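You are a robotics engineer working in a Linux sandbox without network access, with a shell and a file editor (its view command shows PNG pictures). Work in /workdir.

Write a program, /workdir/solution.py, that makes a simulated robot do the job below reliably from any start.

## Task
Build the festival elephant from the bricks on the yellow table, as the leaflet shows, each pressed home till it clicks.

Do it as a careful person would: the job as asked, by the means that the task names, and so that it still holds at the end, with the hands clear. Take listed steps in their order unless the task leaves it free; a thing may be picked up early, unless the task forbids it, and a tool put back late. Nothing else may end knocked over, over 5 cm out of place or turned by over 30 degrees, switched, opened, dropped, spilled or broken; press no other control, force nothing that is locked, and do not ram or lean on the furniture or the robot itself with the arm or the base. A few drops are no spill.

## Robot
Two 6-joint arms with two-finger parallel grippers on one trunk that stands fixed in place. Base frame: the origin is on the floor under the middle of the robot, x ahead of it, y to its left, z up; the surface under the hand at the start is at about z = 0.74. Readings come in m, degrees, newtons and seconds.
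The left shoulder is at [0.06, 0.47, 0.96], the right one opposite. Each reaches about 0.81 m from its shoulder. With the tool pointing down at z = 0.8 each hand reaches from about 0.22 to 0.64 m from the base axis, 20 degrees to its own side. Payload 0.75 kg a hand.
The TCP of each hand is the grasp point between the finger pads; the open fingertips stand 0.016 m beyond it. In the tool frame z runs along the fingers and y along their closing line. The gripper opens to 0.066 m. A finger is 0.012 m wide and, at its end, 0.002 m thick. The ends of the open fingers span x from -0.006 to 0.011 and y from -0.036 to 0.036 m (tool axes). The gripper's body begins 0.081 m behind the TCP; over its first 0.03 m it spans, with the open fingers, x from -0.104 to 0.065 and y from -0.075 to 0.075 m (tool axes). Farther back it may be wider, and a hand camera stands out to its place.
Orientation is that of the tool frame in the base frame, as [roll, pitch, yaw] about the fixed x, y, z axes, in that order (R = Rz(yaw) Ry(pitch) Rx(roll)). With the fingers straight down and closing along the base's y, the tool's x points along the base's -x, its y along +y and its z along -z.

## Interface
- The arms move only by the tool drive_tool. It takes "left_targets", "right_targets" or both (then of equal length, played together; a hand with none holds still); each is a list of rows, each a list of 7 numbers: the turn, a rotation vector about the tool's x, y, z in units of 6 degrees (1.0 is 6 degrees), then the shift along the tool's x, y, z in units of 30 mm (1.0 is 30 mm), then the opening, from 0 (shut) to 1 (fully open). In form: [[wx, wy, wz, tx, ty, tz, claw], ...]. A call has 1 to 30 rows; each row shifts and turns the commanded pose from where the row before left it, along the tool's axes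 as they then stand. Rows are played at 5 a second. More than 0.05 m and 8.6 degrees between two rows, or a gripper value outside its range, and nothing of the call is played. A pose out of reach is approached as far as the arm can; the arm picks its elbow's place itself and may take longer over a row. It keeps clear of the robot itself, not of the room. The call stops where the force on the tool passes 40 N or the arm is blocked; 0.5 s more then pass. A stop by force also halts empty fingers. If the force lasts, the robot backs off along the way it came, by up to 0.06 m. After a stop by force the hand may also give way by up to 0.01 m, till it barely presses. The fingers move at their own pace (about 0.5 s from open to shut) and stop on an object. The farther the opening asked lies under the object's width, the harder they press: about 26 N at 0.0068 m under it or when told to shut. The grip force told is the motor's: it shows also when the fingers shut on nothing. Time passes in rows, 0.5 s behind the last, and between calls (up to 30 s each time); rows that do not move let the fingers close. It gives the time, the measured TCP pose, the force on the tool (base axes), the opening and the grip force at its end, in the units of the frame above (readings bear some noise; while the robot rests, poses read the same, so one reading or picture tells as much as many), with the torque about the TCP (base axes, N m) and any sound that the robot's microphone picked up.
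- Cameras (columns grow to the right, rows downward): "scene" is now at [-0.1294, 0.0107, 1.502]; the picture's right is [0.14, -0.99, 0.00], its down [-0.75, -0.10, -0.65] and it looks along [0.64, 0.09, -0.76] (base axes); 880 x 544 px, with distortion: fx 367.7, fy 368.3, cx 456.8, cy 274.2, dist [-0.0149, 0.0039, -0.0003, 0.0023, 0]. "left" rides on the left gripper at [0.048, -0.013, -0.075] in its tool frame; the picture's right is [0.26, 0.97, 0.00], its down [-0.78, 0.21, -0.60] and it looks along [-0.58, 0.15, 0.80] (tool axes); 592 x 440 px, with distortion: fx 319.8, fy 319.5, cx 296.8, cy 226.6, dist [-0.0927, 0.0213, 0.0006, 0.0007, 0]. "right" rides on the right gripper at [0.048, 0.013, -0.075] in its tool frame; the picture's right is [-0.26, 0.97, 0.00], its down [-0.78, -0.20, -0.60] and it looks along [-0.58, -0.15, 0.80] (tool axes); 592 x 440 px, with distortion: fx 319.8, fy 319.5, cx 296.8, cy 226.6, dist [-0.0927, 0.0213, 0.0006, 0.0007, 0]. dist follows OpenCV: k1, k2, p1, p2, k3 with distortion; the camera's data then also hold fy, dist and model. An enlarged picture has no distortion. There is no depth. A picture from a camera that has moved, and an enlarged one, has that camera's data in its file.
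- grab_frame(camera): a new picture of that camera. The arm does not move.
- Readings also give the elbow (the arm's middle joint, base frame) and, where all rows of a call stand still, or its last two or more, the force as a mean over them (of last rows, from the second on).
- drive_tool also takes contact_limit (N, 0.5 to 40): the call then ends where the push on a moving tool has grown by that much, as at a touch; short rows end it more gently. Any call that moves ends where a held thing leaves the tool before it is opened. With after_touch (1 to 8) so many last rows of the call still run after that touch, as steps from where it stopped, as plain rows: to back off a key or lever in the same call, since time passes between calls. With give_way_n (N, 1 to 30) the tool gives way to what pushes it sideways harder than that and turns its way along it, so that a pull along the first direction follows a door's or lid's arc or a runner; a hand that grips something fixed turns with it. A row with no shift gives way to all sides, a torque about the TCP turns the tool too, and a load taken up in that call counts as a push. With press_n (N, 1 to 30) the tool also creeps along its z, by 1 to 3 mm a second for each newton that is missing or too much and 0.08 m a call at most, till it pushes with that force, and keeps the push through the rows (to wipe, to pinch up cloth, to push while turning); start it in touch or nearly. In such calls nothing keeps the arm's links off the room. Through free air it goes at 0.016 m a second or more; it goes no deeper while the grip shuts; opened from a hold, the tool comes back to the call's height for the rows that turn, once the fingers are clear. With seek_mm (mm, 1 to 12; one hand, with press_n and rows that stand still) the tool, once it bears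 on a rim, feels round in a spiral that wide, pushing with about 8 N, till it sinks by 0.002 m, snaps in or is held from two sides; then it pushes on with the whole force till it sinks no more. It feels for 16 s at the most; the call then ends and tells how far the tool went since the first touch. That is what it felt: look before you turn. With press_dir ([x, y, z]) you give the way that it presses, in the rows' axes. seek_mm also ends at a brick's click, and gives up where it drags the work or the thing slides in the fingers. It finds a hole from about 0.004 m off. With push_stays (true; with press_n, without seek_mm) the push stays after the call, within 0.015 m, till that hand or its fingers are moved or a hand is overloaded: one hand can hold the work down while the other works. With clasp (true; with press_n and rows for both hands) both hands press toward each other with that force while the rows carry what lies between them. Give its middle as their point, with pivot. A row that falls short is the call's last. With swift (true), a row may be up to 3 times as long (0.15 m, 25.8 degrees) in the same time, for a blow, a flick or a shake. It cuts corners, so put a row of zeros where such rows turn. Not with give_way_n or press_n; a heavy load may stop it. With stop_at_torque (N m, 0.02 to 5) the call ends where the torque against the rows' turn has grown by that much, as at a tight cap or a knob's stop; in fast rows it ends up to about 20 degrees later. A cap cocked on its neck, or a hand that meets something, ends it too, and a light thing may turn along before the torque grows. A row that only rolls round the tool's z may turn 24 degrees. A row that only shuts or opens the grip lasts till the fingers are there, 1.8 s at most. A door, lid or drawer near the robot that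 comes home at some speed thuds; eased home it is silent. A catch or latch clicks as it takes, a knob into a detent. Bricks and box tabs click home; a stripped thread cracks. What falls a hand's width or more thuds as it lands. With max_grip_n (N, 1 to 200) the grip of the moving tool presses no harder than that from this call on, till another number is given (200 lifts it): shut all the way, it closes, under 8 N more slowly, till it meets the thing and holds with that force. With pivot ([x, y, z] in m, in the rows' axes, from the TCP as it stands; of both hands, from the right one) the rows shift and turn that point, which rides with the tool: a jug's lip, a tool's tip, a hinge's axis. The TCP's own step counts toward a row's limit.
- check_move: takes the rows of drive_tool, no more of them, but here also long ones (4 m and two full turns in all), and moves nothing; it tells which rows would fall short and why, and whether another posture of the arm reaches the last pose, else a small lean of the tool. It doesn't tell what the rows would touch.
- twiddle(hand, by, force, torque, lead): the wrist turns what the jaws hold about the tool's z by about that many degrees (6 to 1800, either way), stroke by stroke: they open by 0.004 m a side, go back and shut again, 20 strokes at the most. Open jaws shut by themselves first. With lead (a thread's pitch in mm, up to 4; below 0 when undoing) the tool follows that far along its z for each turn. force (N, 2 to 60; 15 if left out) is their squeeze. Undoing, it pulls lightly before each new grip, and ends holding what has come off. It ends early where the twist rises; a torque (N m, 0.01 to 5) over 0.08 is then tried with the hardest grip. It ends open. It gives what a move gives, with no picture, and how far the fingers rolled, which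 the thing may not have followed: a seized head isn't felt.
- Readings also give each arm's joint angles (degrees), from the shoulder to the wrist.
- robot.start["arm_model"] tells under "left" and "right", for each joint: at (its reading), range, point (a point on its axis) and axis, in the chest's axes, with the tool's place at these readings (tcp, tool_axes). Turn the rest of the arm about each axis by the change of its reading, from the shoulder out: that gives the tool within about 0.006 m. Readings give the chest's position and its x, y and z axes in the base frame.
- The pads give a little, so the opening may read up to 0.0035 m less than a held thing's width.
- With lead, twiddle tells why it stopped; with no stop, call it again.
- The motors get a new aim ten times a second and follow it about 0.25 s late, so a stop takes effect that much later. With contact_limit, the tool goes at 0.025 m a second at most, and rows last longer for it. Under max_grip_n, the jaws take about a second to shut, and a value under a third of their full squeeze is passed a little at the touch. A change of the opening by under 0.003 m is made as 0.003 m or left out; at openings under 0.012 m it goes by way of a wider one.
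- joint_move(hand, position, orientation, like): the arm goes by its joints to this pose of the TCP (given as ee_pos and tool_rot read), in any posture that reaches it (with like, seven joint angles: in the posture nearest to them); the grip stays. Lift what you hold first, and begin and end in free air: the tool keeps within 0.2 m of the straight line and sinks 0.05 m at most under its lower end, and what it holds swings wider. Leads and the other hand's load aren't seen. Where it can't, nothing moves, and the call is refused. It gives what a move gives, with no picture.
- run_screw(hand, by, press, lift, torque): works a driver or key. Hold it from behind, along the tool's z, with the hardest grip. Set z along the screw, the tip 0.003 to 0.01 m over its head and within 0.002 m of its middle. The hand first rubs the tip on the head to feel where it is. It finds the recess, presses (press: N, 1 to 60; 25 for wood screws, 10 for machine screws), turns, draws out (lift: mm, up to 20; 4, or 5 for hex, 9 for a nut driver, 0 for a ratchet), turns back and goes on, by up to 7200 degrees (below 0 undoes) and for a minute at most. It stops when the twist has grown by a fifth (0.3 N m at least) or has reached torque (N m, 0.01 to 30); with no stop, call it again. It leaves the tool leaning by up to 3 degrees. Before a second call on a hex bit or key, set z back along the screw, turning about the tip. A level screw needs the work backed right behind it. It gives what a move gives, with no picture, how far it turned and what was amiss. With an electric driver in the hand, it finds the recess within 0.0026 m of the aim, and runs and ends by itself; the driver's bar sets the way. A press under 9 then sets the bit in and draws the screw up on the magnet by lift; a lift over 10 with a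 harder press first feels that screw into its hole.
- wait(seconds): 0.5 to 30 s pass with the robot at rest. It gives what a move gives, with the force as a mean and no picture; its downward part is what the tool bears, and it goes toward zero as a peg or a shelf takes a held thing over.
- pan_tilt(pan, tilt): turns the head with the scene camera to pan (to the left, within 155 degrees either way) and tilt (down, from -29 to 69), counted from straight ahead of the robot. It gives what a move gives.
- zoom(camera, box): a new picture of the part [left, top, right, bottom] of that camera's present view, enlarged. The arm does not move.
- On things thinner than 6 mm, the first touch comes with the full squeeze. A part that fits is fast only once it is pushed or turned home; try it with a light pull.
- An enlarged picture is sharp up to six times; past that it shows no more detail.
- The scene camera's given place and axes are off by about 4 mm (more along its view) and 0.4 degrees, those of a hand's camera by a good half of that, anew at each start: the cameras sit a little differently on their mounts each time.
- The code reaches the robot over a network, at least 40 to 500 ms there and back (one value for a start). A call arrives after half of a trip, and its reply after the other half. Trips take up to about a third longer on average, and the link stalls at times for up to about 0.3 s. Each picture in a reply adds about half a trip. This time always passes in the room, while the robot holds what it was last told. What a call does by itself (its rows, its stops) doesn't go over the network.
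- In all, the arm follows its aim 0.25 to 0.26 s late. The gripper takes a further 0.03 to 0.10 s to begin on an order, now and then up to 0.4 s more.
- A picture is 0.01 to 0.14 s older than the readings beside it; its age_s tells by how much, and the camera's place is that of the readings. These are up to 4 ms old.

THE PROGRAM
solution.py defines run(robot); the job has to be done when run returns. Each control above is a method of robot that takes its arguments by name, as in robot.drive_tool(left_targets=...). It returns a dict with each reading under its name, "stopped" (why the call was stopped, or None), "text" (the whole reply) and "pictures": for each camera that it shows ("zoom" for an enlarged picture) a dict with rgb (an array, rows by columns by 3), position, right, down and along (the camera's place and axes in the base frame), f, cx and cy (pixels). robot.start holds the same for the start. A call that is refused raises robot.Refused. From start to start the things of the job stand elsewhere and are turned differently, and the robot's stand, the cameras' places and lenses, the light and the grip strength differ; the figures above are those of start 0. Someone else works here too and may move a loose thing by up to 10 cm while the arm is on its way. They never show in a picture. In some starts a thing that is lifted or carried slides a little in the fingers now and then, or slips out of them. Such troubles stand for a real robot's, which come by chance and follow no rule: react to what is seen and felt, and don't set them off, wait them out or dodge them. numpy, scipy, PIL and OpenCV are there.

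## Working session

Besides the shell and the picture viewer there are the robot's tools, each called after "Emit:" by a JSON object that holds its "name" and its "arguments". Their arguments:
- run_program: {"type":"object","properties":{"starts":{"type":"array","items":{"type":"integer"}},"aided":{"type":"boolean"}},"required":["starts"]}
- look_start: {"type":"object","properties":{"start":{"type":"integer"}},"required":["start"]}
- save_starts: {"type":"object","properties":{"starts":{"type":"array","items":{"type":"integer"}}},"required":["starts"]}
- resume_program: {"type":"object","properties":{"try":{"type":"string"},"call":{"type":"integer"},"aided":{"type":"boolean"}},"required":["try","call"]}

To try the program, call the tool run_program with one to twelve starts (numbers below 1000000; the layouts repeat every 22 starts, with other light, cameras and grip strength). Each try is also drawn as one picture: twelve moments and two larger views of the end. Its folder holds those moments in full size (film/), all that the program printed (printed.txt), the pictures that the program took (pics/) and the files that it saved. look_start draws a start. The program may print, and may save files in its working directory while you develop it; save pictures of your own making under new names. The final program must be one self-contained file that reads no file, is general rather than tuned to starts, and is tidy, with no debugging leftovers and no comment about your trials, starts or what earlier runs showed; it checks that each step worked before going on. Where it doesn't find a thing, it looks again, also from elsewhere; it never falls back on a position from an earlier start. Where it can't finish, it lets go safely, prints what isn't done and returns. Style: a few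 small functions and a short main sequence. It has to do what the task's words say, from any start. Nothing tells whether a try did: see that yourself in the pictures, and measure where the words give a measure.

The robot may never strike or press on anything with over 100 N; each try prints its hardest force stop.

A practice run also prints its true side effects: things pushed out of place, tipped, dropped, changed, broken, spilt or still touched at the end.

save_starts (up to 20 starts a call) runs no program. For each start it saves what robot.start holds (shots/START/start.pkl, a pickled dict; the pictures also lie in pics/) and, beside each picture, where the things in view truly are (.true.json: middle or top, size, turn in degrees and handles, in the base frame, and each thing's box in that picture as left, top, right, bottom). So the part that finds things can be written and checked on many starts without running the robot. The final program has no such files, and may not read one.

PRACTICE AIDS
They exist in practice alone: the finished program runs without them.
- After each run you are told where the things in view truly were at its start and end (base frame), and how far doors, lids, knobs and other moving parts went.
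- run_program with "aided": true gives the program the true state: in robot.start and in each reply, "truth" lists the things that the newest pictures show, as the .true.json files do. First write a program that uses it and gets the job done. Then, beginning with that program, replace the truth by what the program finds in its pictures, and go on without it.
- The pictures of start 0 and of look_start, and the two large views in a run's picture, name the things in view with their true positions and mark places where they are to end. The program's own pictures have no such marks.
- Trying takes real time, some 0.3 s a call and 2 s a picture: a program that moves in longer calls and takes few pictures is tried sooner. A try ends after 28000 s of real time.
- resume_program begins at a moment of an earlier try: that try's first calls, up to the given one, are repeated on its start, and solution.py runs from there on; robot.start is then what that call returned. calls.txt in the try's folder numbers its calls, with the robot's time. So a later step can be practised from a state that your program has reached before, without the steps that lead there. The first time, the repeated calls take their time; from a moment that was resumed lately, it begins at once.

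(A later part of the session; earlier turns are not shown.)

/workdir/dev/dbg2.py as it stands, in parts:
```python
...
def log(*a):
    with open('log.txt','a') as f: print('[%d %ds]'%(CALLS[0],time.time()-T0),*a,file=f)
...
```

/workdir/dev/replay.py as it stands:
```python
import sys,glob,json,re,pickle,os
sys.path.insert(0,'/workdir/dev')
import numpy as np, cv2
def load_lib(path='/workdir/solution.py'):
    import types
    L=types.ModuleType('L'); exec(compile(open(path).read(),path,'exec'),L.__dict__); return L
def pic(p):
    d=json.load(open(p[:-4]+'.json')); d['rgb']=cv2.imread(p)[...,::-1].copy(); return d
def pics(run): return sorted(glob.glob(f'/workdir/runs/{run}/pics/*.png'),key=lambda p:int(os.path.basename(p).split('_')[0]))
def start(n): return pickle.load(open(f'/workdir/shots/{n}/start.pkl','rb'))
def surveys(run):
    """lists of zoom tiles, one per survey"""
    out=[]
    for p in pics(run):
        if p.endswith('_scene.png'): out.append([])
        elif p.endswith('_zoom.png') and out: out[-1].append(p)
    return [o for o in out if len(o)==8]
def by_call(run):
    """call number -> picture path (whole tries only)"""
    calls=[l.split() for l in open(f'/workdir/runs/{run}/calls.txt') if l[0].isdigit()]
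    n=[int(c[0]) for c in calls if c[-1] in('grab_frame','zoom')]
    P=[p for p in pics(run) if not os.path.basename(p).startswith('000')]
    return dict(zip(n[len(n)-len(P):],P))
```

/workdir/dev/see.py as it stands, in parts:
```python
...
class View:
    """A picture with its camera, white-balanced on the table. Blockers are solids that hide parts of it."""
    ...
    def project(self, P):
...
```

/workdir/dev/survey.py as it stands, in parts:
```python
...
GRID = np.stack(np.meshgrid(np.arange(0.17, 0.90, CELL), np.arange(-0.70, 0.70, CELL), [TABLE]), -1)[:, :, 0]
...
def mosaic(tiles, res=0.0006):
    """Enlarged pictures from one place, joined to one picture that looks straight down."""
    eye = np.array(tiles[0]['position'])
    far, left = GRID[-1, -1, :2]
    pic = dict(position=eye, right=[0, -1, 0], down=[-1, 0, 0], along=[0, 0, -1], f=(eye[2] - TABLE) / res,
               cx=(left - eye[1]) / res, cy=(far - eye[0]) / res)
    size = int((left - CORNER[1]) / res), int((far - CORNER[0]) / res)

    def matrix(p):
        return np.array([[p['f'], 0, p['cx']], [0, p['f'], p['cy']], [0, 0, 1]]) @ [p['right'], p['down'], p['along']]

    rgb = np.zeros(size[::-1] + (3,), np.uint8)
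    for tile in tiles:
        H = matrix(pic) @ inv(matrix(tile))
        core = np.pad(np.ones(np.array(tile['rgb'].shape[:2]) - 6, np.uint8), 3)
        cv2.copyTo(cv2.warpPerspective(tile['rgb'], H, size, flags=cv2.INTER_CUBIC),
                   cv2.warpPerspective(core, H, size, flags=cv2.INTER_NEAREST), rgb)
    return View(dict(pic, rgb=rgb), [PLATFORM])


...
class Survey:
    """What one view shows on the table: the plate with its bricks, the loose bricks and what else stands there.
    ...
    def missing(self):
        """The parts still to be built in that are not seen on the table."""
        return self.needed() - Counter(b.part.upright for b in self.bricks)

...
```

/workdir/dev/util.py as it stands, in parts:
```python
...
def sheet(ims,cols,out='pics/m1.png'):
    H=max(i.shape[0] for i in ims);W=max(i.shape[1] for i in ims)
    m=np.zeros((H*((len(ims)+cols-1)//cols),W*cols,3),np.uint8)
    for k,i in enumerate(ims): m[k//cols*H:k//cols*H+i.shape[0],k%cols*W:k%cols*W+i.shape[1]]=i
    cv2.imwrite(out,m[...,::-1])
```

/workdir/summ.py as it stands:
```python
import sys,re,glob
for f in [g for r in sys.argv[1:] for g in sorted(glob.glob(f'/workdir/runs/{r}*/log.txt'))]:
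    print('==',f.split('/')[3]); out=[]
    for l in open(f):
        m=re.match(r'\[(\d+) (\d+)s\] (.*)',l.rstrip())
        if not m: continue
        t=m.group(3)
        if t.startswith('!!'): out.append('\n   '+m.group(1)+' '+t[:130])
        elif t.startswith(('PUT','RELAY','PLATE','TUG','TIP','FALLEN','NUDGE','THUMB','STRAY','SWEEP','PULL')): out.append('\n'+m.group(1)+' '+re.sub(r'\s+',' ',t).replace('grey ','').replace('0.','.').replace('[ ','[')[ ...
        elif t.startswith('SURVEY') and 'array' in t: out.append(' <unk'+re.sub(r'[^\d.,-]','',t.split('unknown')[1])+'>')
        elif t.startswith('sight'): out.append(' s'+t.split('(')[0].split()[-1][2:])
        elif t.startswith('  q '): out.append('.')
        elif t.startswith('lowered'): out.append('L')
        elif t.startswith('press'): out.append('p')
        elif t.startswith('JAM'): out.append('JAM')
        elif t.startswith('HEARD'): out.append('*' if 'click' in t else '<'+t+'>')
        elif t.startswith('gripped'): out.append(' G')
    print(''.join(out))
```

Emit:
{"name": "run_program", "arguments": {"starts": [88,89,90,93,96,100,101,105]}}

```text
start 88: the program ran to its end; ended at 915 s after 636 calls; force stops 0; side effects: none; picture: runs/040_start88/film.png
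truly, at the start (base frame, m): green base plate middle [0.514, 0.044, 0.745], turned -89.0 degrees; grey two-by-two brick middle [0.623, 0.08, 0.752], turned -113.0 degrees; grey two-by-two brick middle [0.586, -0.113, 0.752], turned -100.0 degrees; grey two-by-six brick middle [0.628, 0.362, 0.752], turned 173.0 degrees; grey two-by-two sloped brick middle [0.605, 0.148, 0.752], turned -82.0 degrees; grey one-by-two brick middle [0.292, 0.201, 0.752], turned 121.0 degrees; red two-by-four brick middle [0.478, -0.149, 0.752], turned 122.0 degrees; grey two-by-four brick middle [0.468, -0.078, 0.752], turned -179.0 degrees; pink two-by-four brick middle [0.371, -0.058, 0.752], turned 122.0 degrees; grey two-by-two sloped brick middle [0.424, 0.414, 0.752], turned -21.0 degrees; blue two-by-two brick middle [0.394, 0.14, 0.752], turned 96.0 degrees; orange round brick middle [0.534, 0.21, 0.752], turned -37.0 degrees
truly, at the end (base frame, m): green base plate middle [0.339, 0.223, 0.745], turned 28.0 degrees; grey two-by-two brick middle [0.382, 0.246, 0.758], turned -152.0 degrees; grey two-by-two brick middle [0.325, 0.216, 0.758], turned 28.0 degrees; grey two-by-six brick middle [0.353, 0.231, 0.777], turned -152.0 degrees; grey two-by-two sloped brick middle [0.605, 0.148, 0.752], turned -82.0 degrees; grey one-by-two brick middle [0.303, 0.201, 0.776], turned 118.0 degrees; red two-by-four brick middle [0.478, -0.149, 0.752], turned 122.0 degrees; grey two-by-four brick middle [0.468, -0.078, 0.752], turned -179.0 degrees; pink two-by-four brick middle [0.371, -0.058, 0.752], turned 122.0 degrees; grey two-by-two sloped brick middle [0.283, 0.193, 0.758], turned -152.0 degrees; blue two-by-two brick middle [0.301, 0.05, 0.752], turned 120.0 degrees; orange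 round brick middle [0.52, 0.357, 0.752], turned -15.0 degrees
Looking again: the grey 2x2 slipped out
Looking again: the grey 1x2 cannot be made out in the fingers
Looking again: the plate is not where it was seen
Looking again: the grey 1x2 is not to be seen
Looking again: the grey 1x2 is not to be seen
Looking again: the grey 1x2 is not where it was seen
Looking again: the fingers missed the tumbled grey 1x2
Not done: the grey 1x2 is not on; the red 2x4 is not on; the grey 2x4 is not on; the pink 2x4 is not on; the grey slope is not on; the blue 2x2 is not on; the orange round is not on

start 89: the program ran to its end; ended at 666 s after 767 calls; force stops 0; side effects: none; picture: runs/040_start89/film.png
truly, at the start (base frame, m): green base plate middle [0.501, -0.264, 0.745], turned -92.0 degrees; grey two-by-two brick middle [0.385, -0.093, 0.752], turned -126.0 degrees; grey two-by-two brick middle [0.394, -0.175, 0.752], turned -75.0 degrees; grey two-by-six brick middle [0.406, 0.195, 0.752], turned -104.0 degrees; grey two-by-two sloped brick middle [0.553, -0.109, 0.752], turned -134.0 degrees; grey one-by-two brick middle [0.475, -0.098, 0.752], turned -79.0 degrees; red two-by-four brick middle [0.638, -0.218, 0.752], turned -23.0 degrees; grey two-by-four brick middle [0.329, -0.171, 0.752], turned 98.0 degrees; pink two-by-four brick middle [0.627, -0.545, 0.752], turned -51.0 degrees; grey two-by-two sloped brick middle [0.419, 0.009, 0.752], turned -98.0 degrees; blue two-by-two brick middle [0.476, 0.056, 0.752], turned 91.0 degrees; orange round brick middle [0.563, -0.408, 0.752], turned 70.0 degrees
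truly, at the end (base frame, m): green base plate middle [0.5, -0.264, 0.745], turned -93.0 degrees; grey two-by-two brick middle [0.498, -0.312, 0.758], turned -93.0 degrees; grey two-by-two brick middle [0.501, -0.248, 0.758], turned -3.0 degrees; grey two-by-six brick middle [0.5, -0.28, 0.777], turned -93.0 degrees; grey two-by-two sloped brick middle [0.502, -0.216, 0.816], turned 87.0 degrees; grey one-by-two brick middle [0.503, -0.208, 0.777], turned -3.0 degrees; red two-by-four brick middle [0.499, -0.296, 0.797], turned 87.0 degrees; grey two-by-four brick middle [0.502, -0.232, 0.797], turned -93.0 degrees; pink two-by-four brick middle [0.501, -0.248, 0.816], turned -3.0 degrees; grey two-by-two sloped brick middle [0.503, -0.2, 0.758], turned 87.0 degrees; blue two-by-two brick middle [0.499, -0.296, 0.816], turned 177.0 degrees; orange round brick middle [0.563, -0.408, 0.752], turned 70.0 degrees
Looking again: a thing seems to have moved
Looking again: the grey 2x2 slipped out
Looking again: the grey 2x6 slipped out
Looking again: a thing seems to have moved
Looking again: the red 2x4 slipped out
Looking again: the grey 2x4 slipped out
Looking again: no way is found to take the orange round
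Looking again: no way is found to take the orange round
Looking again: no way is found to take the orange round
Looking again: no way is found to take the orange round
Looking again: no way is found to take the orange round
Looking again: no way is found to take the orange round
Not done: the orange round is not on

start 90: the program ran to its end; ended at 1091 s after 1021 calls; force stops 0; side effects: none; picture: runs/040_start90/film.png
truly, at the start (base frame, m): green base plate middle [0.439, -0.247, 0.745], turned -105.0 degrees; grey two-by-two brick middle [0.599, 0.141, 0.752], turned 63.0 degrees; grey two-by-two brick middle [0.577, -0.164, 0.752], turned -54.0 degrees; grey two-by-six brick middle [0.474, 0.311, 0.752], turned 111.0 degrees; grey two-by-two sloped brick middle [0.569, 0.246, 0.752], turned -70.0 degrees; grey one-by-two brick middle [0.359, 0.421, 0.752], turned -140.0 degrees; red two-by-four brick middle [0.497, -0.056, 0.752], turned -106.0 degrees; grey two-by-four brick middle [0.474, 0.073, 0.752], turned -173.0 degrees; pink two-by-four brick middle [0.347, 0.184, 0.752], turned -22.0 degrees; grey two-by-two sloped brick middle [0.389, 0.022, 0.752], turned -11.0 degrees; blue two-by-two brick middle [0.624, 0.255, 0.752], turned 79.0 degrees; orange round brick middle [0.548, 0.055, 0.752], turned -28.0 degrees
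truly, at the end (base frame, m): green base plate middle [0.437, -0.248, 0.745], turned -106.0 degrees; grey two-by-two brick middle [0.442, -0.232, 0.758], turned -16.0 degrees; grey two-by-two brick middle [0.424, -0.294, 0.758], turned -16.0 degrees; grey two-by-six brick middle [0.433, -0.263, 0.777], turned 74.0 degrees; grey two-by-two sloped brick middle [0.45, -0.202, 0.816], turned 74.0 degrees; grey one-by-two brick middle [0.453, -0.194, 0.777], turned 164.0 degrees; red two-by-four brick middle [0.429, -0.278, 0.797], turned -106.0 degrees; grey two-by-four brick middle [0.446, -0.217, 0.797], turned -106.0 degrees; pink two-by-four brick middle [0.442, -0.232, 0.816], turned 164.0 degrees; grey two-by-two sloped brick middle [0.455, -0.186, 0.758], turned 74.0 degrees; blue two-by-two brick middle [0.428, -0.278, 0.816], turned 74.0 degrees; orange round brick middle [0.428, -0.278, 0.835], turned -16.0 degrees
Looking again: a thing seems to have moved
Looking again: the grey 2x2 slipped out
Looking again: a thing seems to have moved
Looking again: the grey 2x2 slipped out
Looking again: the grey 2x2 is not to be seen
Looking again: the grey slope slipped out
Looking again: the fingers missed the tumbled grey slope
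Looking again: the grey 2x4 slipped out
The elephant is built.

start 93: the program ran to its end; ended at 1377 s after 902 calls; force stops 0; side effects: none; picture: runs/040_start93/film.png
truly, at the start (base frame, m): green base plate middle [0.357, 0.001, 0.745], turned -152.0 degrees; grey two-by-two brick middle [0.631, 0.225, 0.752], turned -145.0 degrees; grey two-by-two brick middle [0.493, -0.287, 0.752], turned 146.0 degrees; grey two-by-six brick middle [0.534, -0.077, 0.752], turned -100.0 degrees; grey two-by-two sloped brick middle [0.323, 0.247, 0.752], turned 49.0 degrees; grey one-by-two brick middle [0.514, 0.239, 0.752], turned 69.0 degrees; red two-by-four brick middle [0.438, -0.212, 0.752], turned 92.0 degrees; grey two-by-four brick middle [0.299, -0.183, 0.752], turned 170.0 degrees; pink two-by-four brick middle [0.64, -0.109, 0.752], turned -117.0 degrees; grey two-by-two sloped brick middle [0.563, 0.22, 0.752], turned -108.0 degrees; blue two-by-two brick middle [0.501, 0.084, 0.752], turned -22.0 degrees; orange round brick middle [0.555, -0.242, 0.752], turned -139.0 degrees
truly, at the end (base frame, m): green base plate middle [0.378, 0.162, 0.745], turned -159.0 degrees; grey two-by-two brick middle [0.333, 0.145, 0.758], turned -69.0 degrees; grey two-by-two brick middle [0.392, 0.168, 0.758], turned -159.0 degrees; grey two-by-six brick middle [0.362, 0.156, 0.777], turned 21.0 degrees; grey two-by-two sloped brick middle [0.421, 0.188, 0.82], turned 15.0 degrees; grey one-by-two brick middle [0.43, 0.182, 0.777], turned 111.0 degrees; red two-by-four brick middle [0.347, 0.151, 0.797], turned -159.0 degrees; grey two-by-four brick middle [0.407, 0.173, 0.797], turned 21.0 degrees; pink two-by-four brick middle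 [0.392, 0.168, 0.816], turned -69.0 degrees; grey two-by-two sloped brick middle [0.437, 0.185, 0.758], turned 21.0 degrees; blue two-by-two brick middle [0.501, 0.084, 0.752], turned -22.0 degrees; orange round brick middle [0.555, -0.242, 0.752], turned -139.0 degrees
Looking again: the grey slope slipped out
Looking again: the red 2x4 slipped out
Looking again: the grey slope slipped out
Looking again: the grey slope is not to be seen
Looking again: no way is found to take the tumbled grey slope
Looking again: the grey slope is not where it was seen
Looking again: no way is found to take the tumbled grey slope
Looking again: the grey slope is not where it was seen
Not done: the grey slope is not on; the blue 2x2 is not on; the orange round is not on

start 96: the program ran to its end; ended at 1153 s after 1027 calls; force stops 0; side effects: none; picture: runs/040_start96/film.png
truly, at the start (base frame, m): green base plate middle [0.481, 0.042, 0.745], turned 0.0 degrees; grey two-by-two brick middle [0.542, 0.472, 0.752], turned -136.0 degrees; grey two-by-two brick middle [0.563, -0.171, 0.752], turned 72.0 degrees; grey two-by-six brick middle [0.415, 0.319, 0.752], turned -123.0 degrees; grey two-by-two sloped brick middle [0.467, 0.172, 0.752], turned 115.0 degrees; grey one-by-two brick middle [0.558, 0.242, 0.752], turned -103.0 degrees; red two-by-four brick middle [0.389, -0.312, 0.752], turned -56.0 degrees; grey two-by-four brick middle [0.321, -0.152, 0.752], turned -19.0 degrees; pink two-by-four brick middle [0.448, -0.149, 0.752], turned -164.0 degrees; grey two-by-two sloped brick middle [0.535, 0.151, 0.752], turned 148.0 degrees; blue two-by-two brick middle [0.288, 0.24, 0.752], turned -34.0 degrees; orange round brick middle [0.622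, -0.067, 0.752], turned -10.0 degrees
truly, at the end (base frame, m): green base plate middle [0.427, 0.22, 0.745], turned 0.0 degrees; grey two-by-two brick middle [0.411, 0.22, 0.758], turned 90.0 degrees; grey two-by-six brick middle [0.443, 0.22, 0.777], turned -180.0 degrees; grey two-by-two sloped brick middle [0.379, 0.22, 0.816], turned -180.0 degrees; grey one-by-two brick middle [0.371, 0.22, 0.777], turned 90.0 degrees; red two-by-four brick middle [0.459, 0.221, 0.796], turned -180.0 degrees; grey two-by-four brick middle [0.395, 0.22, 0.797], turned -180.0 degrees; pink two-by-four brick middle [0.411, 0.22, 0.816], turned -90.0 degrees; grey two-by-two sloped brick middle [0.363, 0.22, 0.758], turned -180.0 degrees; blue two-by-two brick middle [0.195, 0.232, 0.756], turned 48.0 degrees; orange round brick middle [0.622, -0.067, 0.752], turned -10.0 degrees
Looking again: the grey 2x6 is not where it was seen
Looking again: the grey slope slipped out
Looking again: the grey 1x2 slipped out
Looking again: no way is found to take the tumbled grey 1x2
Looking again: the grey slope slipped out
Looking again: the blue 2x2 slipped out
Looking again: no way is found to take the tumbled blue 2x2
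Looking again: no way is found to take the tumbled blue 2x2
Looking again: no way is found to take the tumbled blue 2x2
Looking again: no way is found to take the tumbled blue 2x2
Looking again: the blue 2x2 is not to be seen
Not done: the blue 2x2 is not on; the orange round is not on

start 100: the program ran to its end; ended at 1340 s after 1030 calls; force stops 0; side effects: none; picture: runs/040_start100/film.png
truly, at the start (base frame, m): green base plate middle [0.519, 0.189, 0.745], turned -92.0 degrees; grey two-by-two brick middle [0.306, 0.589, 0.752], turned 126.0 degrees; grey two-by-two brick middle [0.417, 0.009, 0.752], turned -124.0 degrees; grey two-by-six brick middle [0.627, 0.211, 0.752], turned -114.0 degrees; grey two-by-two sloped brick middle [0.58, 0.409, 0.752], turned 10.0 degrees; grey one-by-two brick middle [0.413, 0.597, 0.752], turned 22.0 degrees; red two-by-four brick middle [0.451, -0.065, 0.752], turned -19.0 degrees; grey two-by-four brick middle [0.596, -0.175, 0.752], turned 138.0 degrees; pink two-by-four brick middle [0.315, 0.296, 0.752], turned 137.0 degrees; grey two-by-two sloped brick middle [0.353, 0.202, 0.752], turned 61.0 degrees; blue two-by-two brick middle [0.31, 0.386, 0.752], turned 110.0 degrees; orange round brick middle [0.391, 0.126, 0.752], turned -51.0 degrees
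truly, at the end (base frame, m): green base plate middle [0.433, 0.224, 0.745], turned -92.0 degrees; grey two-by-two brick middle [0.432, 0.176, 0.758], turned -2.0 degrees; grey two-by-two brick middle [0.434, 0.24, 0.758], turned 178.0 degrees; grey two-by-six brick middle [0.433, 0.208, 0.777], turned 88.0 degrees; grey two-by-two sloped brick middle [0.435, 0.272, 0.816], turned 88.0 degrees; grey one-by-two brick middle [0.435, 0.28, 0.777], turned -2.0 degrees; red two-by-four brick middle [0.432, 0.192, 0.797], turned 88.0 degrees; grey two-by-four brick middle [0.434, 0.256, 0.797], turned -92.0 degrees; pink two-by-four brick middle [0.434, 0.24, 0.816], turned 178.0 degrees; grey two-by-two sloped brick middle [0.435, 0.288, 0.758], turned 88.0 degrees; blue two-by-two brick middle [0.432, 0.192, 0.816], turned -2.0 degrees; orange round brick middle [0.304, 0.048, 0.756], turned -60.0 degrees
Looking again: the grey 2x6 slipped out
Looking again: the grey slope slipped out
Looking again: the left hand was stopped: stopped in row 3 (left hand): the held thing left the tool; the commanded pose is now the measured one
Looking again: the pink 2x4 slipped out
Looking again: the orange round slipped out
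Looking again: the orange round is not to be seen
Looking again: the orange round is not to be seen
Looking again: the orange round is not to be seen
Looking again: the orange round is not to be seen
Looking again: the orange round is not to be seen
Not done: the orange round is not on

start 101: the program ran to its end; ended at 1367 s after 1122 calls; force stops 0; side effects: none; picture: runs/040_start101/film.png
truly, at the start (base frame, m): green base plate middle [0.389, -0.071, 0.745], turned 7.0 degrees; grey two-by-two brick middle [0.593, 0.003, 0.752], turned -140.0 degrees; grey two-by-two brick middle [0.7, -0.23, 0.752], turned -175.0 degrees; grey two-by-six brick middle [0.52, 0.019, 0.752], turned -107.0 degrees; grey two-by-two sloped brick middle [0.605, 0.223, 0.752], turned -141.0 degrees; grey one-by-two brick middle [0.468, 0.401, 0.752], turned -98.0 degrees; red two-by-four brick middle [0.523, -0.169, 0.752], turned -94.0 degrees; grey two-by-four brick middle [0.497, -0.317, 0.752], turned -158.0 degrees; pink two-by-four brick middle [0.357, -0.203, 0.752], turned 92.0 degrees; grey two-by-two sloped brick middle [0.539, 0.392, 0.752], turned 46.0 degrees; blue two-by-two brick middle [0.41, 0.18, 0.752], turned 2.0 degrees; orange round brick middle [0.598, -0.19, 0.752], turned 167.0 degrees
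truly, at the end (base frame, m): green base plate middle [0.381, -0.2, 0.745], turned 6.0 degrees; grey two-by-two brick middle [0.397, -0.198, 0.758], turned 96.0 degrees; grey two-by-two brick middle [0.333, -0.205, 0.758], turned 96.0 degrees; grey two-by-six brick middle [0.365, -0.202, 0.777], turned -174.0 degrees; grey two-by-two sloped brick middle [0.444, -0.194, 0.758], turned 6.0 degrees; grey one-by-two brick middle [0.436, -0.194, 0.777], turned 96.0 degrees; red two-by-four brick middle [0.349, -0.203, 0.797], turned -174.0 degrees; grey two-by-four brick middle [0.412, -0.197, 0.797], turned -174.0 degrees; pink two-by-four brick middle [0.396, -0.198, 0.816], turned 96.0 degrees; grey two-by-two sloped brick middle [0.428, -0.195, 0.816], turned 6.0 degrees; blue two-by-two brick middle [0.349, -0.203, 0.816], turned -84.0 degrees; orange round brick middle [0.367, -0.194, 0.832], turned 175.0 degrees
Looking again: the grey 2x2 slipped out
Looking again: the grey 2x2 slipped out
Looking again: the pink 2x4 slipped out
Looking again: the orange round slipped out
Looking again: the orange round is not to be seen
Looking again: the orange round is not to be seen
Looking again: the orange round is not to be seen
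Looking again: the orange round is not to be seen
Looking again: the orange round is not to be seen
Not done: the orange round is not on

start 105: the program ran to its end; ended at 1160 s after 915 calls; force stops 0; side effects: none; picture: runs/040_start105/film.png
truly, at the start (base frame, m): green base plate middle [0.329, 0.199, 0.745], turned 11.0 degrees; grey two-by-two brick middle [0.442, -0.008, 0.752], turned 77.0 degrees; grey two-by-two brick middle [0.392, -0.181, 0.752], turned -5.0 degrees; grey two-by-six brick middle [0.519, 0.066, 0.752], turned 4.0 degrees; grey two-by-two sloped brick middle [0.47, 0.338, 0.752], turned 12.0 degrees; grey one-by-two brick middle [0.45, 0.122, 0.752], turned 162.0 degrees; red two-by-four brick middle [0.592, -0.318, 0.752], turned 70.0 degrees; grey two-by-four brick middle [0.561, -0.17, 0.752], turned -34.0 degrees; pink two-by-four brick middle [0.345, -0.064, 0.752], turned 158.0 degrees; grey two-by-two sloped brick middle [0.387, 0.414, 0.752], turned -135.0 degrees; blue two-by-two brick middle [0.565, 0.266, 0.752], turned 97.0 degrees; orange round brick middle [0.539, 0.001, 0.752], turned -154.0 degrees
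truly, at the end (base frame, m): green base plate middle [0.325, 0.196, 0.745], turned 13.0 degrees; grey two-by-two brick middle [0.278, 0.186, 0.758], turned 103.0 degrees; grey two-by-six brick middle [0.309, 0.193, 0.777], turned 13.0 degrees; red two-by-four brick middle [0.293, 0.189, 0.797], turned 13.0 degrees; pink two-by-four brick middle [0.34, 0.2, 0.816], turned -77.0 degrees; grey two-by-two sloped brick middle [0.371, 0.207, 0.816], turned 13.0 degrees; blue two-by-two brick middle [0.293, 0.189, 0.816], turned 103.0 degrees; orange round brick middle [0.293, 0.189, 0.835], turned 13.0 degrees
Looking again: the grey 2x2 slipped out
Looking again: the grey 1x2 slipped out
Looking again: the red 2x4 slipped out
Looking again: the right hand was stopped: stopped in row 5 (right hand): the held thing left the tool; the commanded pose is now the measured one
Looking again: the pink 2x4 slipped out
The elephant is built.
```

```bash
cd /workdir; python summ.py 040_start89 | tail -12 | cut -c1-200; tail -12 runs/040_start89/log.txt | cut -c1-200; cd dev; cat > t54.py <<'EOF'
from replay import *
from util import sheet
L=load_lib()
ims=[]
for n,P in ((88,(0.32,0.21)),(89,(0.54,-0.35)),(93,(0.41,0.18)),(96,(0.25,0.23)),(100,(0.304,0.048)),(101,(0.38,-0.2))):
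    v=L.mosaic([pic(p) for p in surveys(f'040_start{n}')[-1]])
    c=v.project(np.array([[*P,0.78]]))[0].astype(int); r=190
    im=np.pad(v.rgb,((r,r),(r,r),(0,0)))[c[1]:c[1]+2*r,c[0]:c[0]+2*r]; ims.append(im)
sheet(ims,3,'../pics/m1.png')
EOF
python t54.py
```

```text
485 PUT 6 2x4 right [.406 -.184]: s81 s8 s79 G......Lp.*p <unk0.498,-0.428,0.578,-0.323,0.597,-0.204,0.314,-0.644> s86
532 PUT 7 pink 2x4 right [.621 -.543]: s87 s86 s84 G.....Lp.*p <unk0.498,-0.428,0.577,-0.332,0.598,-0.202,0.314,-0.644,0.356,-0.52>
573 RELAY slope [.546 -.108] roll 0 right t-10 [.474 -.124]: s83 s8 s75 G <unk0.498,-0.428,0.577,-0.332,0.598,-0.202,0.313,-0.643> s84
602 PUT 8 slope right [.476 -.126]: s76 s76 s75 G....Lp.pp*p <unk0.498,-0.429,0.578,-0.332,0.314,-0.644,0.597,-0.214>
643 RELAY blue 2x2 [.469 .057] roll 0 left t-10 [.378 -.028]: s89 s86 s86 s86 s85 G <unk0.498,-0.429,0.578,-0.332,0.313,-0.644,0.598,-0.213,0.355,-0.522> s85
678 PUT 9 blue 2x2 right [.38 -.027]: s89 s86 s85 G...Lp.*p <unk0.499,-0.429,0.314,-0.644,0.597,-0.215>
   713 !! no way is found to take the orange round <unk0.499,-0.429,0.313,-0.644,0.355,-0.521,0.598,-0.214>
   722 !! no way is found to take the orange round <unk0.499,-0.429,0.313,-0.644,0.597,-0.216,0.356,-0.52>
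   731 !! no way is found to take the orange round <unk0.5,-0.429,0.313,-0.643,0.597,-0.214>
   740 !! no way is found to take the orange round <unk0.499,-0.429,0.312,-0.643,0.597,-0.215,0.355,-0.521>
   749 !! no way is found to take the orange round <unk0.499,-0.429,0.314,-0.644,0.597,-0.215,0.355,-0.522>
   758 !! no way is found to take the orange round <unk0.499,-0.429,0.314,-0.644,0.355,-0.521>
[722 829s] SURVEY 10 plate q 0.80 [ 0.495 -0.263] 1 [] unknown [array([ 0.499, -0.429]), array([ 0.313, -0.644]), array([ 0.355, -0.521]), array([ 0.598, -0.214])]
[722 830s] !! no way is found to take the orange round 
[731 839s] SURVEY 10 plate q 0.80 [ 0.495 -0.263] 1 [] unknown [array([ 0.499, -0.429]), array([ 0.313, -0.644]), array([ 0.597, -0.216]), array([ 0.356, -0.52 ])]
[731 841s] !! no way is found to take the orange round 
[740 849s] SURVEY 10 plate q 0.80 [ 0.495 -0.263] 1 [] unknown [array([ 0.5  , -0.429]), array([ 0.313, -0.643]), array([ 0.597, -0.214])]
[740 850s] !! no way is found to take the orange round 
[749 859s] SURVEY 10 plate q 0.80 [ 0.495 -0.263] 1 [] unknown [array([ 0.499, -0.429]), array([ 0.312, -0.643]), array([ 0.597, -0.215]), array([ 0.355, -0.521])]
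[749 861s] !! no way is found to take the orange round 
[758 869s] SURVEY 10 plate q 0.80 [ 0.495 -0.263] 1 [] unknown [array([ 0.499, -0.429]), array([ 0.314, -0.644]), array([ 0.597, -0.215]), array([ 0.355, -0.522])]
[758 872s] !! no way is found to take the orange round 
[767 884s] SURVEY 10 plate q 0.80 [ 0.495 -0.263] 1 [] unknown [array([ 0.499, -0.429]), array([ 0.314, -0.644]), array([ 0.355, -0.521])]
[767 886s] FINAL [0.87, 0.31, 0.29, 0.32, 0.36, 0.24, 0.78, 0.24, 0.84, 0.7, 0.85]
```

View /workdir/pics/m1.png

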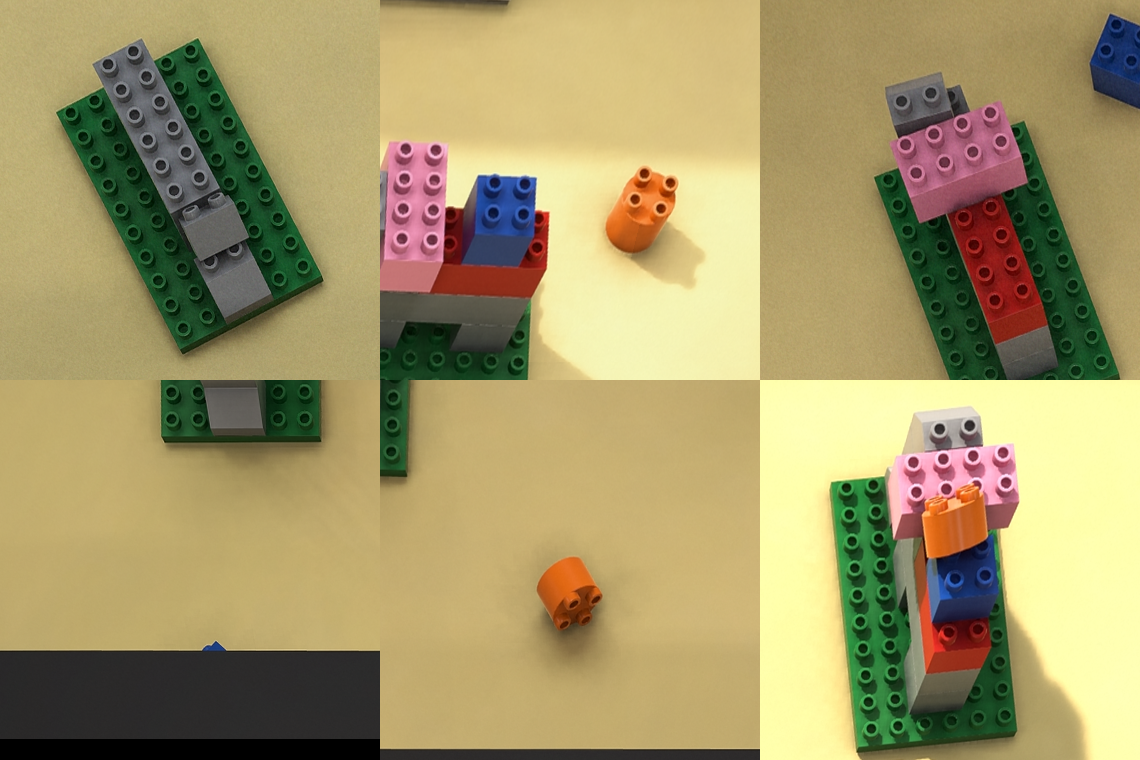

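```bash
cd /workdir/dev; cat > t55.py <<'EOF'
from replay import *
from util import sheet
L=load_lib(); L.log=lambda *a:0
ims=[]
for a in sys.argv[1:]:
    run,k,b=(a.split(':')+['0','0'])[:3]
    v=L.mosaic([pic(p) for p in surveys(run)[int(k)]])
    S=L.Survey(v,int(b))
    uv=v.project(L.GRID).astype(np.float32)
    im=cv2.remap(v.rgb,uv[...,0],uv[...,1],cv2.INTER_AREA)
    m=im.copy(); m[S.bare]=(255,255,255); m[S.large]=(255,0,0)
    for u in S.unknown: m[u]=(0,255,255)
    print(run,[p.name for p in S.missing()],len(S.unknown),round(S.fit.quality,2))
    ims+=[x.transpose(1,0,2)[::-1,::-1] for x in (im,m)]
sheet(ims,2,'../pics/m1.png')
EOF
python t55.py 040_start89 040_start101 038_start26
```

```text
040_start89 [] 4 0.92
040_start101 [] 3 0.9
038_start26 ['orange round'] 1 0.92
```

View /workdir/pics/m1.png

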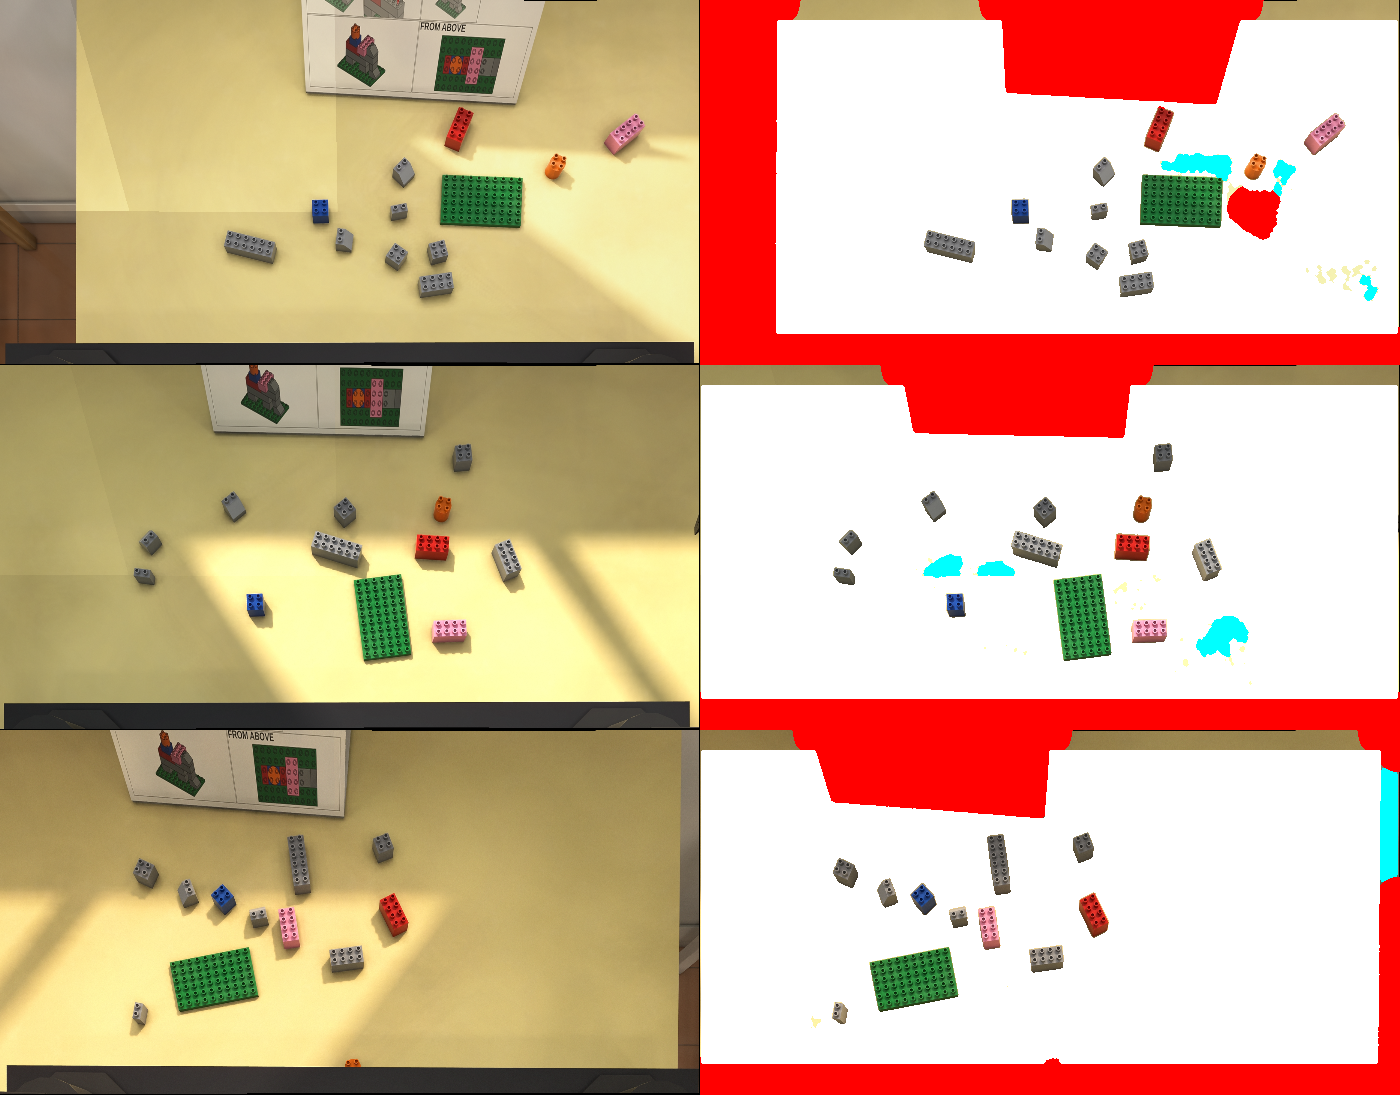

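Emit:
{"name": "save_starts", "arguments": {"starts": [220,221,222,223,224,225,226,227,228,229,230,231,232,233,234,235,236,237,238,239]}}

```text
shots/220: start.pkl, pics/000_scene.true.json, pics/000_right.true.json, pics/000_left.true.json
shots/221: start.pkl, pics/000_scene.true.json, pics/000_right.true.json, pics/000_left.true.json
shots/222: start.pkl, pics/000_scene.true.json, pics/000_right.true.json, pics/000_left.true.json
shots/223: start.pkl, pics/000_scene.true.json, pics/000_right.true.json, pics/000_left.true.json
shots/224: start.pkl, pics/000_scene.true.json, pics/000_right.true.json, pics/000_left.true.json
shots/225: start.pkl, pics/000_scene.true.json, pics/000_right.true.json, pics/000_left.true.json
shots/226: start.pkl, pics/000_scene.true.json, pics/000_right.true.json, pics/000_left.true.json
shots/227: start.pkl, pics/000_scene.true.json, pics/000_right.true.json, pics/000_left.true.json
shots/228: start.pkl, pics/000_scene.true.json, pics/000_right.true.json, pics/000_left.true.json
shots/229: start.pkl, pics/000_scene.true.json, pics/000_right.true.json, pics/000_left.true.json
shots/230: start.pkl, pics/000_scene.true.json, pics/000_right.true.json, pics/000_left.true.json
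shots/231: start.pkl, pics/000_scene.true.json, pics/000_right.true.json, pics/000_left.true.json
shots/232: start.pkl, pics/000_scene.true.json, pics/000_right.true.json, pics/000_left.true.json
shots/233: start.pkl, pics/000_scene.true.json, pics/000_right.true.json, pics/000_left.true.json
shots/234: start.pkl, pics/000_scene.true.json, pics/000_right.true.json, pics/000_left.true.json
shots/235: start.pkl, pics/000_scene.true.json, pics/000_right.true.json, pics/000_left.true.json
shots/236: start.pkl, pics/000_scene.true.json, pics/000_right.true.json, pics/000_left.true.json
shots/237: start.pkl, pics/000_scene.true.json, pics/000_right.true.json, pics/000_left.true.json
shots/238: start.pkl, pics/000_scene.true.json, pics/000_right.true.json, pics/000_left.true.json
shots/239: start.pkl, pics/000_scene.true.json, pics/000_right.true.json, pics/000_left.true.json
```

Emit:
{"name": "save_starts", "arguments": {"starts": [242,243,244,245,246,247,248,249,250,251,252,253,254,255,256,257,258,259,260,261]}}

```text
shots/242: start.pkl, pics/000_scene.true.json, pics/000_right.true.json, pics/000_left.true.json
shots/243: start.pkl, pics/000_scene.true.json, pics/000_right.true.json, pics/000_left.true.json
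shots/244: start.pkl, pics/000_scene.true.json, pics/000_right.true.json, pics/000_left.true.json
shots/245: start.pkl, pics/000_scene.true.json, pics/000_right.true.json, pics/000_left.true.json
shots/246: start.pkl, pics/000_scene.true.json, pics/000_right.true.json, pics/000_left.true.json
shots/247: start.pkl, pics/000_scene.true.json, pics/000_right.true.json, pics/000_left.true.json
shots/248: start.pkl, pics/000_scene.true.json, pics/000_right.true.json, pics/000_left.true.json
shots/249: start.pkl, pics/000_scene.true.json, pics/000_right.true.json, pics/000_left.true.json
shots/250: start.pkl, pics/000_scene.true.json, pics/000_right.true.json, pics/000_left.true.json
shots/251: start.pkl, pics/000_scene.true.json, pics/000_right.true.json, pics/000_left.true.json
shots/252: start.pkl, pics/000_scene.true.json, pics/000_right.true.json, pics/000_left.true.json
shots/253: start.pkl, pics/000_scene.true.json, pics/000_right.true.json, pics/000_left.true.json
shots/254: start.pkl, pics/000_scene.true.json, pics/000_right.true.json, pics/000_left.true.json
shots/255: start.pkl, pics/000_scene.true.json, pics/000_right.true.json, pics/000_left.true.json
shots/256: start.pkl, pics/000_scene.true.json, pics/000_right.true.json, pics/000_left.true.json
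shots/257: start.pkl, pics/000_scene.true.json, pics/000_right.true.json, pics/000_left.true.json
shots/258: start.pkl, pics/000_scene.true.json, pics/000_right.true.json, pics/000_left.true.json
shots/259: start.pkl, pics/000_scene.true.json, pics/000_right.true.json, pics/000_left.true.json
shots/260: start.pkl, pics/000_scene.true.json, pics/000_right.true.json, pics/000_left.true.json
shots/261: start.pkl, pics/000_scene.true.json, pics/000_right.true.json, pics/000_left.true.json
```

Emit:
{"name": "save_starts", "arguments": {"starts": [264,265,266,267,268,269,270,271,272,273,274,275,276,277,278,279,280,281,282,283]}}

```text
shots/264: start.pkl, pics/000_scene.true.json, pics/000_right.true.json, pics/000_left.true.json
shots/265: start.pkl, pics/000_scene.true.json, pics/000_right.true.json, pics/000_left.true.json
shots/266: start.pkl, pics/000_scene.true.json, pics/000_right.true.json, pics/000_left.true.json
shots/267: start.pkl, pics/000_scene.true.json, pics/000_right.true.json, pics/000_left.true.json
shots/268: start.pkl, pics/000_scene.true.json, pics/000_right.true.json, pics/000_left.true.json
shots/269: start.pkl, pics/000_scene.true.json, pics/000_right.true.json, pics/000_left.true.json
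shots/270: start.pkl, pics/000_scene.true.json, pics/000_right.true.json, pics/000_left.true.json
shots/271: start.pkl, pics/000_scene.true.json, pics/000_right.true.json, pics/000_left.true.json
shots/272: start.pkl, pics/000_scene.true.json, pics/000_right.true.json, pics/000_left.true.json
shots/273: start.pkl, pics/000_scene.true.json, pics/000_right.true.json, pics/000_left.true.json
shots/274: start.pkl, pics/000_scene.true.json, pics/000_right.true.json, pics/000_left.true.json
shots/275: start.pkl, pics/000_scene.true.json, pics/000_right.true.json, pics/000_left.true.json
shots/276: start.pkl, pics/000_scene.true.json, pics/000_right.true.json, pics/000_left.true.json
shots/277: start.pkl, pics/000_scene.true.json, pics/000_right.true.json, pics/000_left.true.json
shots/278: start.pkl, pics/000_scene.true.json, pics/000_right.true.json, pics/000_left.true.json
shots/279: start.pkl, pics/000_scene.true.json, pics/000_right.true.json, pics/000_left.true.json
shots/280: start.pkl, pics/000_scene.true.json, pics/000_right.true.json, pics/000_left.true.json
shots/281: start.pkl, pics/000_scene.true.json, pics/000_right.true.json, pics/000_left.true.json
shots/282: start.pkl, pics/000_scene.true.json, pics/000_right.true.json, pics/000_left.true.json
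shots/283: start.pkl, pics/000_scene.true.json, pics/000_right.true.json, pics/000_left.true.json
```

Emit:
{"name": "save_starts", "arguments": {"starts": [286,287,288,289,290,291,292,293,294,295,296,297,298,299,300,301,302,303,304,305]}}

```text
shots/286: start.pkl, pics/000_scene.true.json, pics/000_right.true.json, pics/000_left.true.json
shots/287: start.pkl, pics/000_scene.true.json, pics/000_right.true.json, pics/000_left.true.json
shots/288: start.pkl, pics/000_scene.true.json, pics/000_right.true.json, pics/000_left.true.json
shots/289: start.pkl, pics/000_scene.true.json, pics/000_right.true.json, pics/000_left.true.json
shots/290: start.pkl, pics/000_scene.true.json, pics/000_right.true.json, pics/000_left.true.json
shots/291: start.pkl, pics/000_scene.true.json, pics/000_right.true.json, pics/000_left.true.json
shots/292: start.pkl, pics/000_scene.true.json, pics/000_right.true.json, pics/000_left.true.json
shots/293: start.pkl, pics/000_scene.true.json, pics/000_right.true.json, pics/000_left.true.json
shots/294: start.pkl, pics/000_scene.true.json, pics/000_right.true.json, pics/000_left.true.json
shots/295: start.pkl, pics/000_scene.true.json, pics/000_right.true.json, pics/000_left.true.json
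shots/296: start.pkl, pics/000_scene.true.json, pics/000_right.true.json, pics/000_left.true.json
shots/297: start.pkl, pics/000_scene.true.json, pics/000_right.true.json, pics/000_left.true.json
shots/298: start.pkl, pics/000_scene.true.json, pics/000_right.true.json, pics/000_left.true.json
shots/299: start.pkl, pics/000_scene.true.json, pics/000_right.true.json, pics/000_left.true.json
shots/300: start.pkl, pics/000_scene.true.json, pics/000_right.true.json, pics/000_left.true.json
shots/301: start.pkl, pics/000_scene.true.json, pics/000_right.true.json, pics/000_left.true.json
shots/302: start.pkl, pics/000_scene.true.json, pics/000_right.true.json, pics/000_left.true.json
shots/303: start.pkl, pics/000_scene.true.json, pics/000_right.true.json, pics/000_left.true.json
shots/304: start.pkl, pics/000_scene.true.json, pics/000_right.true.json, pics/000_left.true.json
shots/305: start.pkl, pics/000_scene.true.json, pics/000_right.true.json, pics/000_left.true.json
```

```bash
cd /workdir/dev; cat > t56.py <<'EOF'
from replay import *
from util import sheet
L=load_lib()
rows=[]
for d in sorted(os.listdir('/workdir/shots'),key=int):
    S=start(d); p=S['pictures']['scene']; v=L.View(p)
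    G=L.GRID[150:550:3,60:250:3]; uv=v.project(G).astype(np.float32)
    px=cv2.remap(p['rgb'],uv[...,0],uv[...,1],cv2.INTER_LINEAR).reshape(-1,3).astype(float)
    t=px[(px[:,1]>90)&(px[:,0]>90)]
    m=np.median(t,0); clip=t[t[:,1]>250]
    hc=max((S['pictures'][h]['rgb'][:150,:,1]>250).mean() for h in('left','right'))
    rows.append((int(d),len(clip)/len(px),np.percentile(clip[:,2],90) if len(clip)>30 else 0,m[1],np.log(m[0]/m[1]),np.log(m[2]/m[1]),hc))
R=np.array(rows); np.set_printoptions(precision=2,suppress=True,linewidth=200)
pick=[]
for name,k,s,n in (('clip',1,-1,5),('clipB',2,-1,7),('dark',3,1,2),('red',4,-1,2),('green',4,1,2),('blue',5,-1,2),('yellow',5,1,2),('handclip',6,-1,4)):
    o=np.argsort(s*R[:,k])[:n]; print(name,[(int(R[i,0]),round(float(R[i,k]),2)) for i in o]); pick+=[int(R[i,0]) for i in o]
pick=list(dict.fromkeys(pick))[:20]; ims=[]
print(len(R),(R[:,1]>0.02).sum())
for n in pick:
    im=cv2.resize(start(n)['pictures']['scene']['rgb'][60:440,160:760],None,fx=0.5,fy=0.5,interpolation=cv2.INTER_AREA); cv2.putText(im,str(n),(5,20),0,0.7,(255,0,0),2); ims.append(im)
sheet(ims,5,'../pics/m1.png')
EOF
python t56.py
```

```text
clip [(246, 0.46), (18, 0.38), (237, 0.37), (229, 0.29), (266, 0.23)]
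clipB [(237, 226.0), (290, 210.0), (246, 203.0), (279, 201.4), (248, 201.0), (272, 198.0), (266, 197.0)]
dark [(247, 149.0), (276, 149.0)]
red [(298, 0.25), (223, 0.18)]
green [(259, -0.04), (2, -0.03)]
blue [(237, -0.25), (234, -0.27)]
yellow [(298, -0.52), (230, -0.49)]
handclip [(251, 0.43), (304, 0.33), (15, 0.3), (287, 0.13)]
100 16
```

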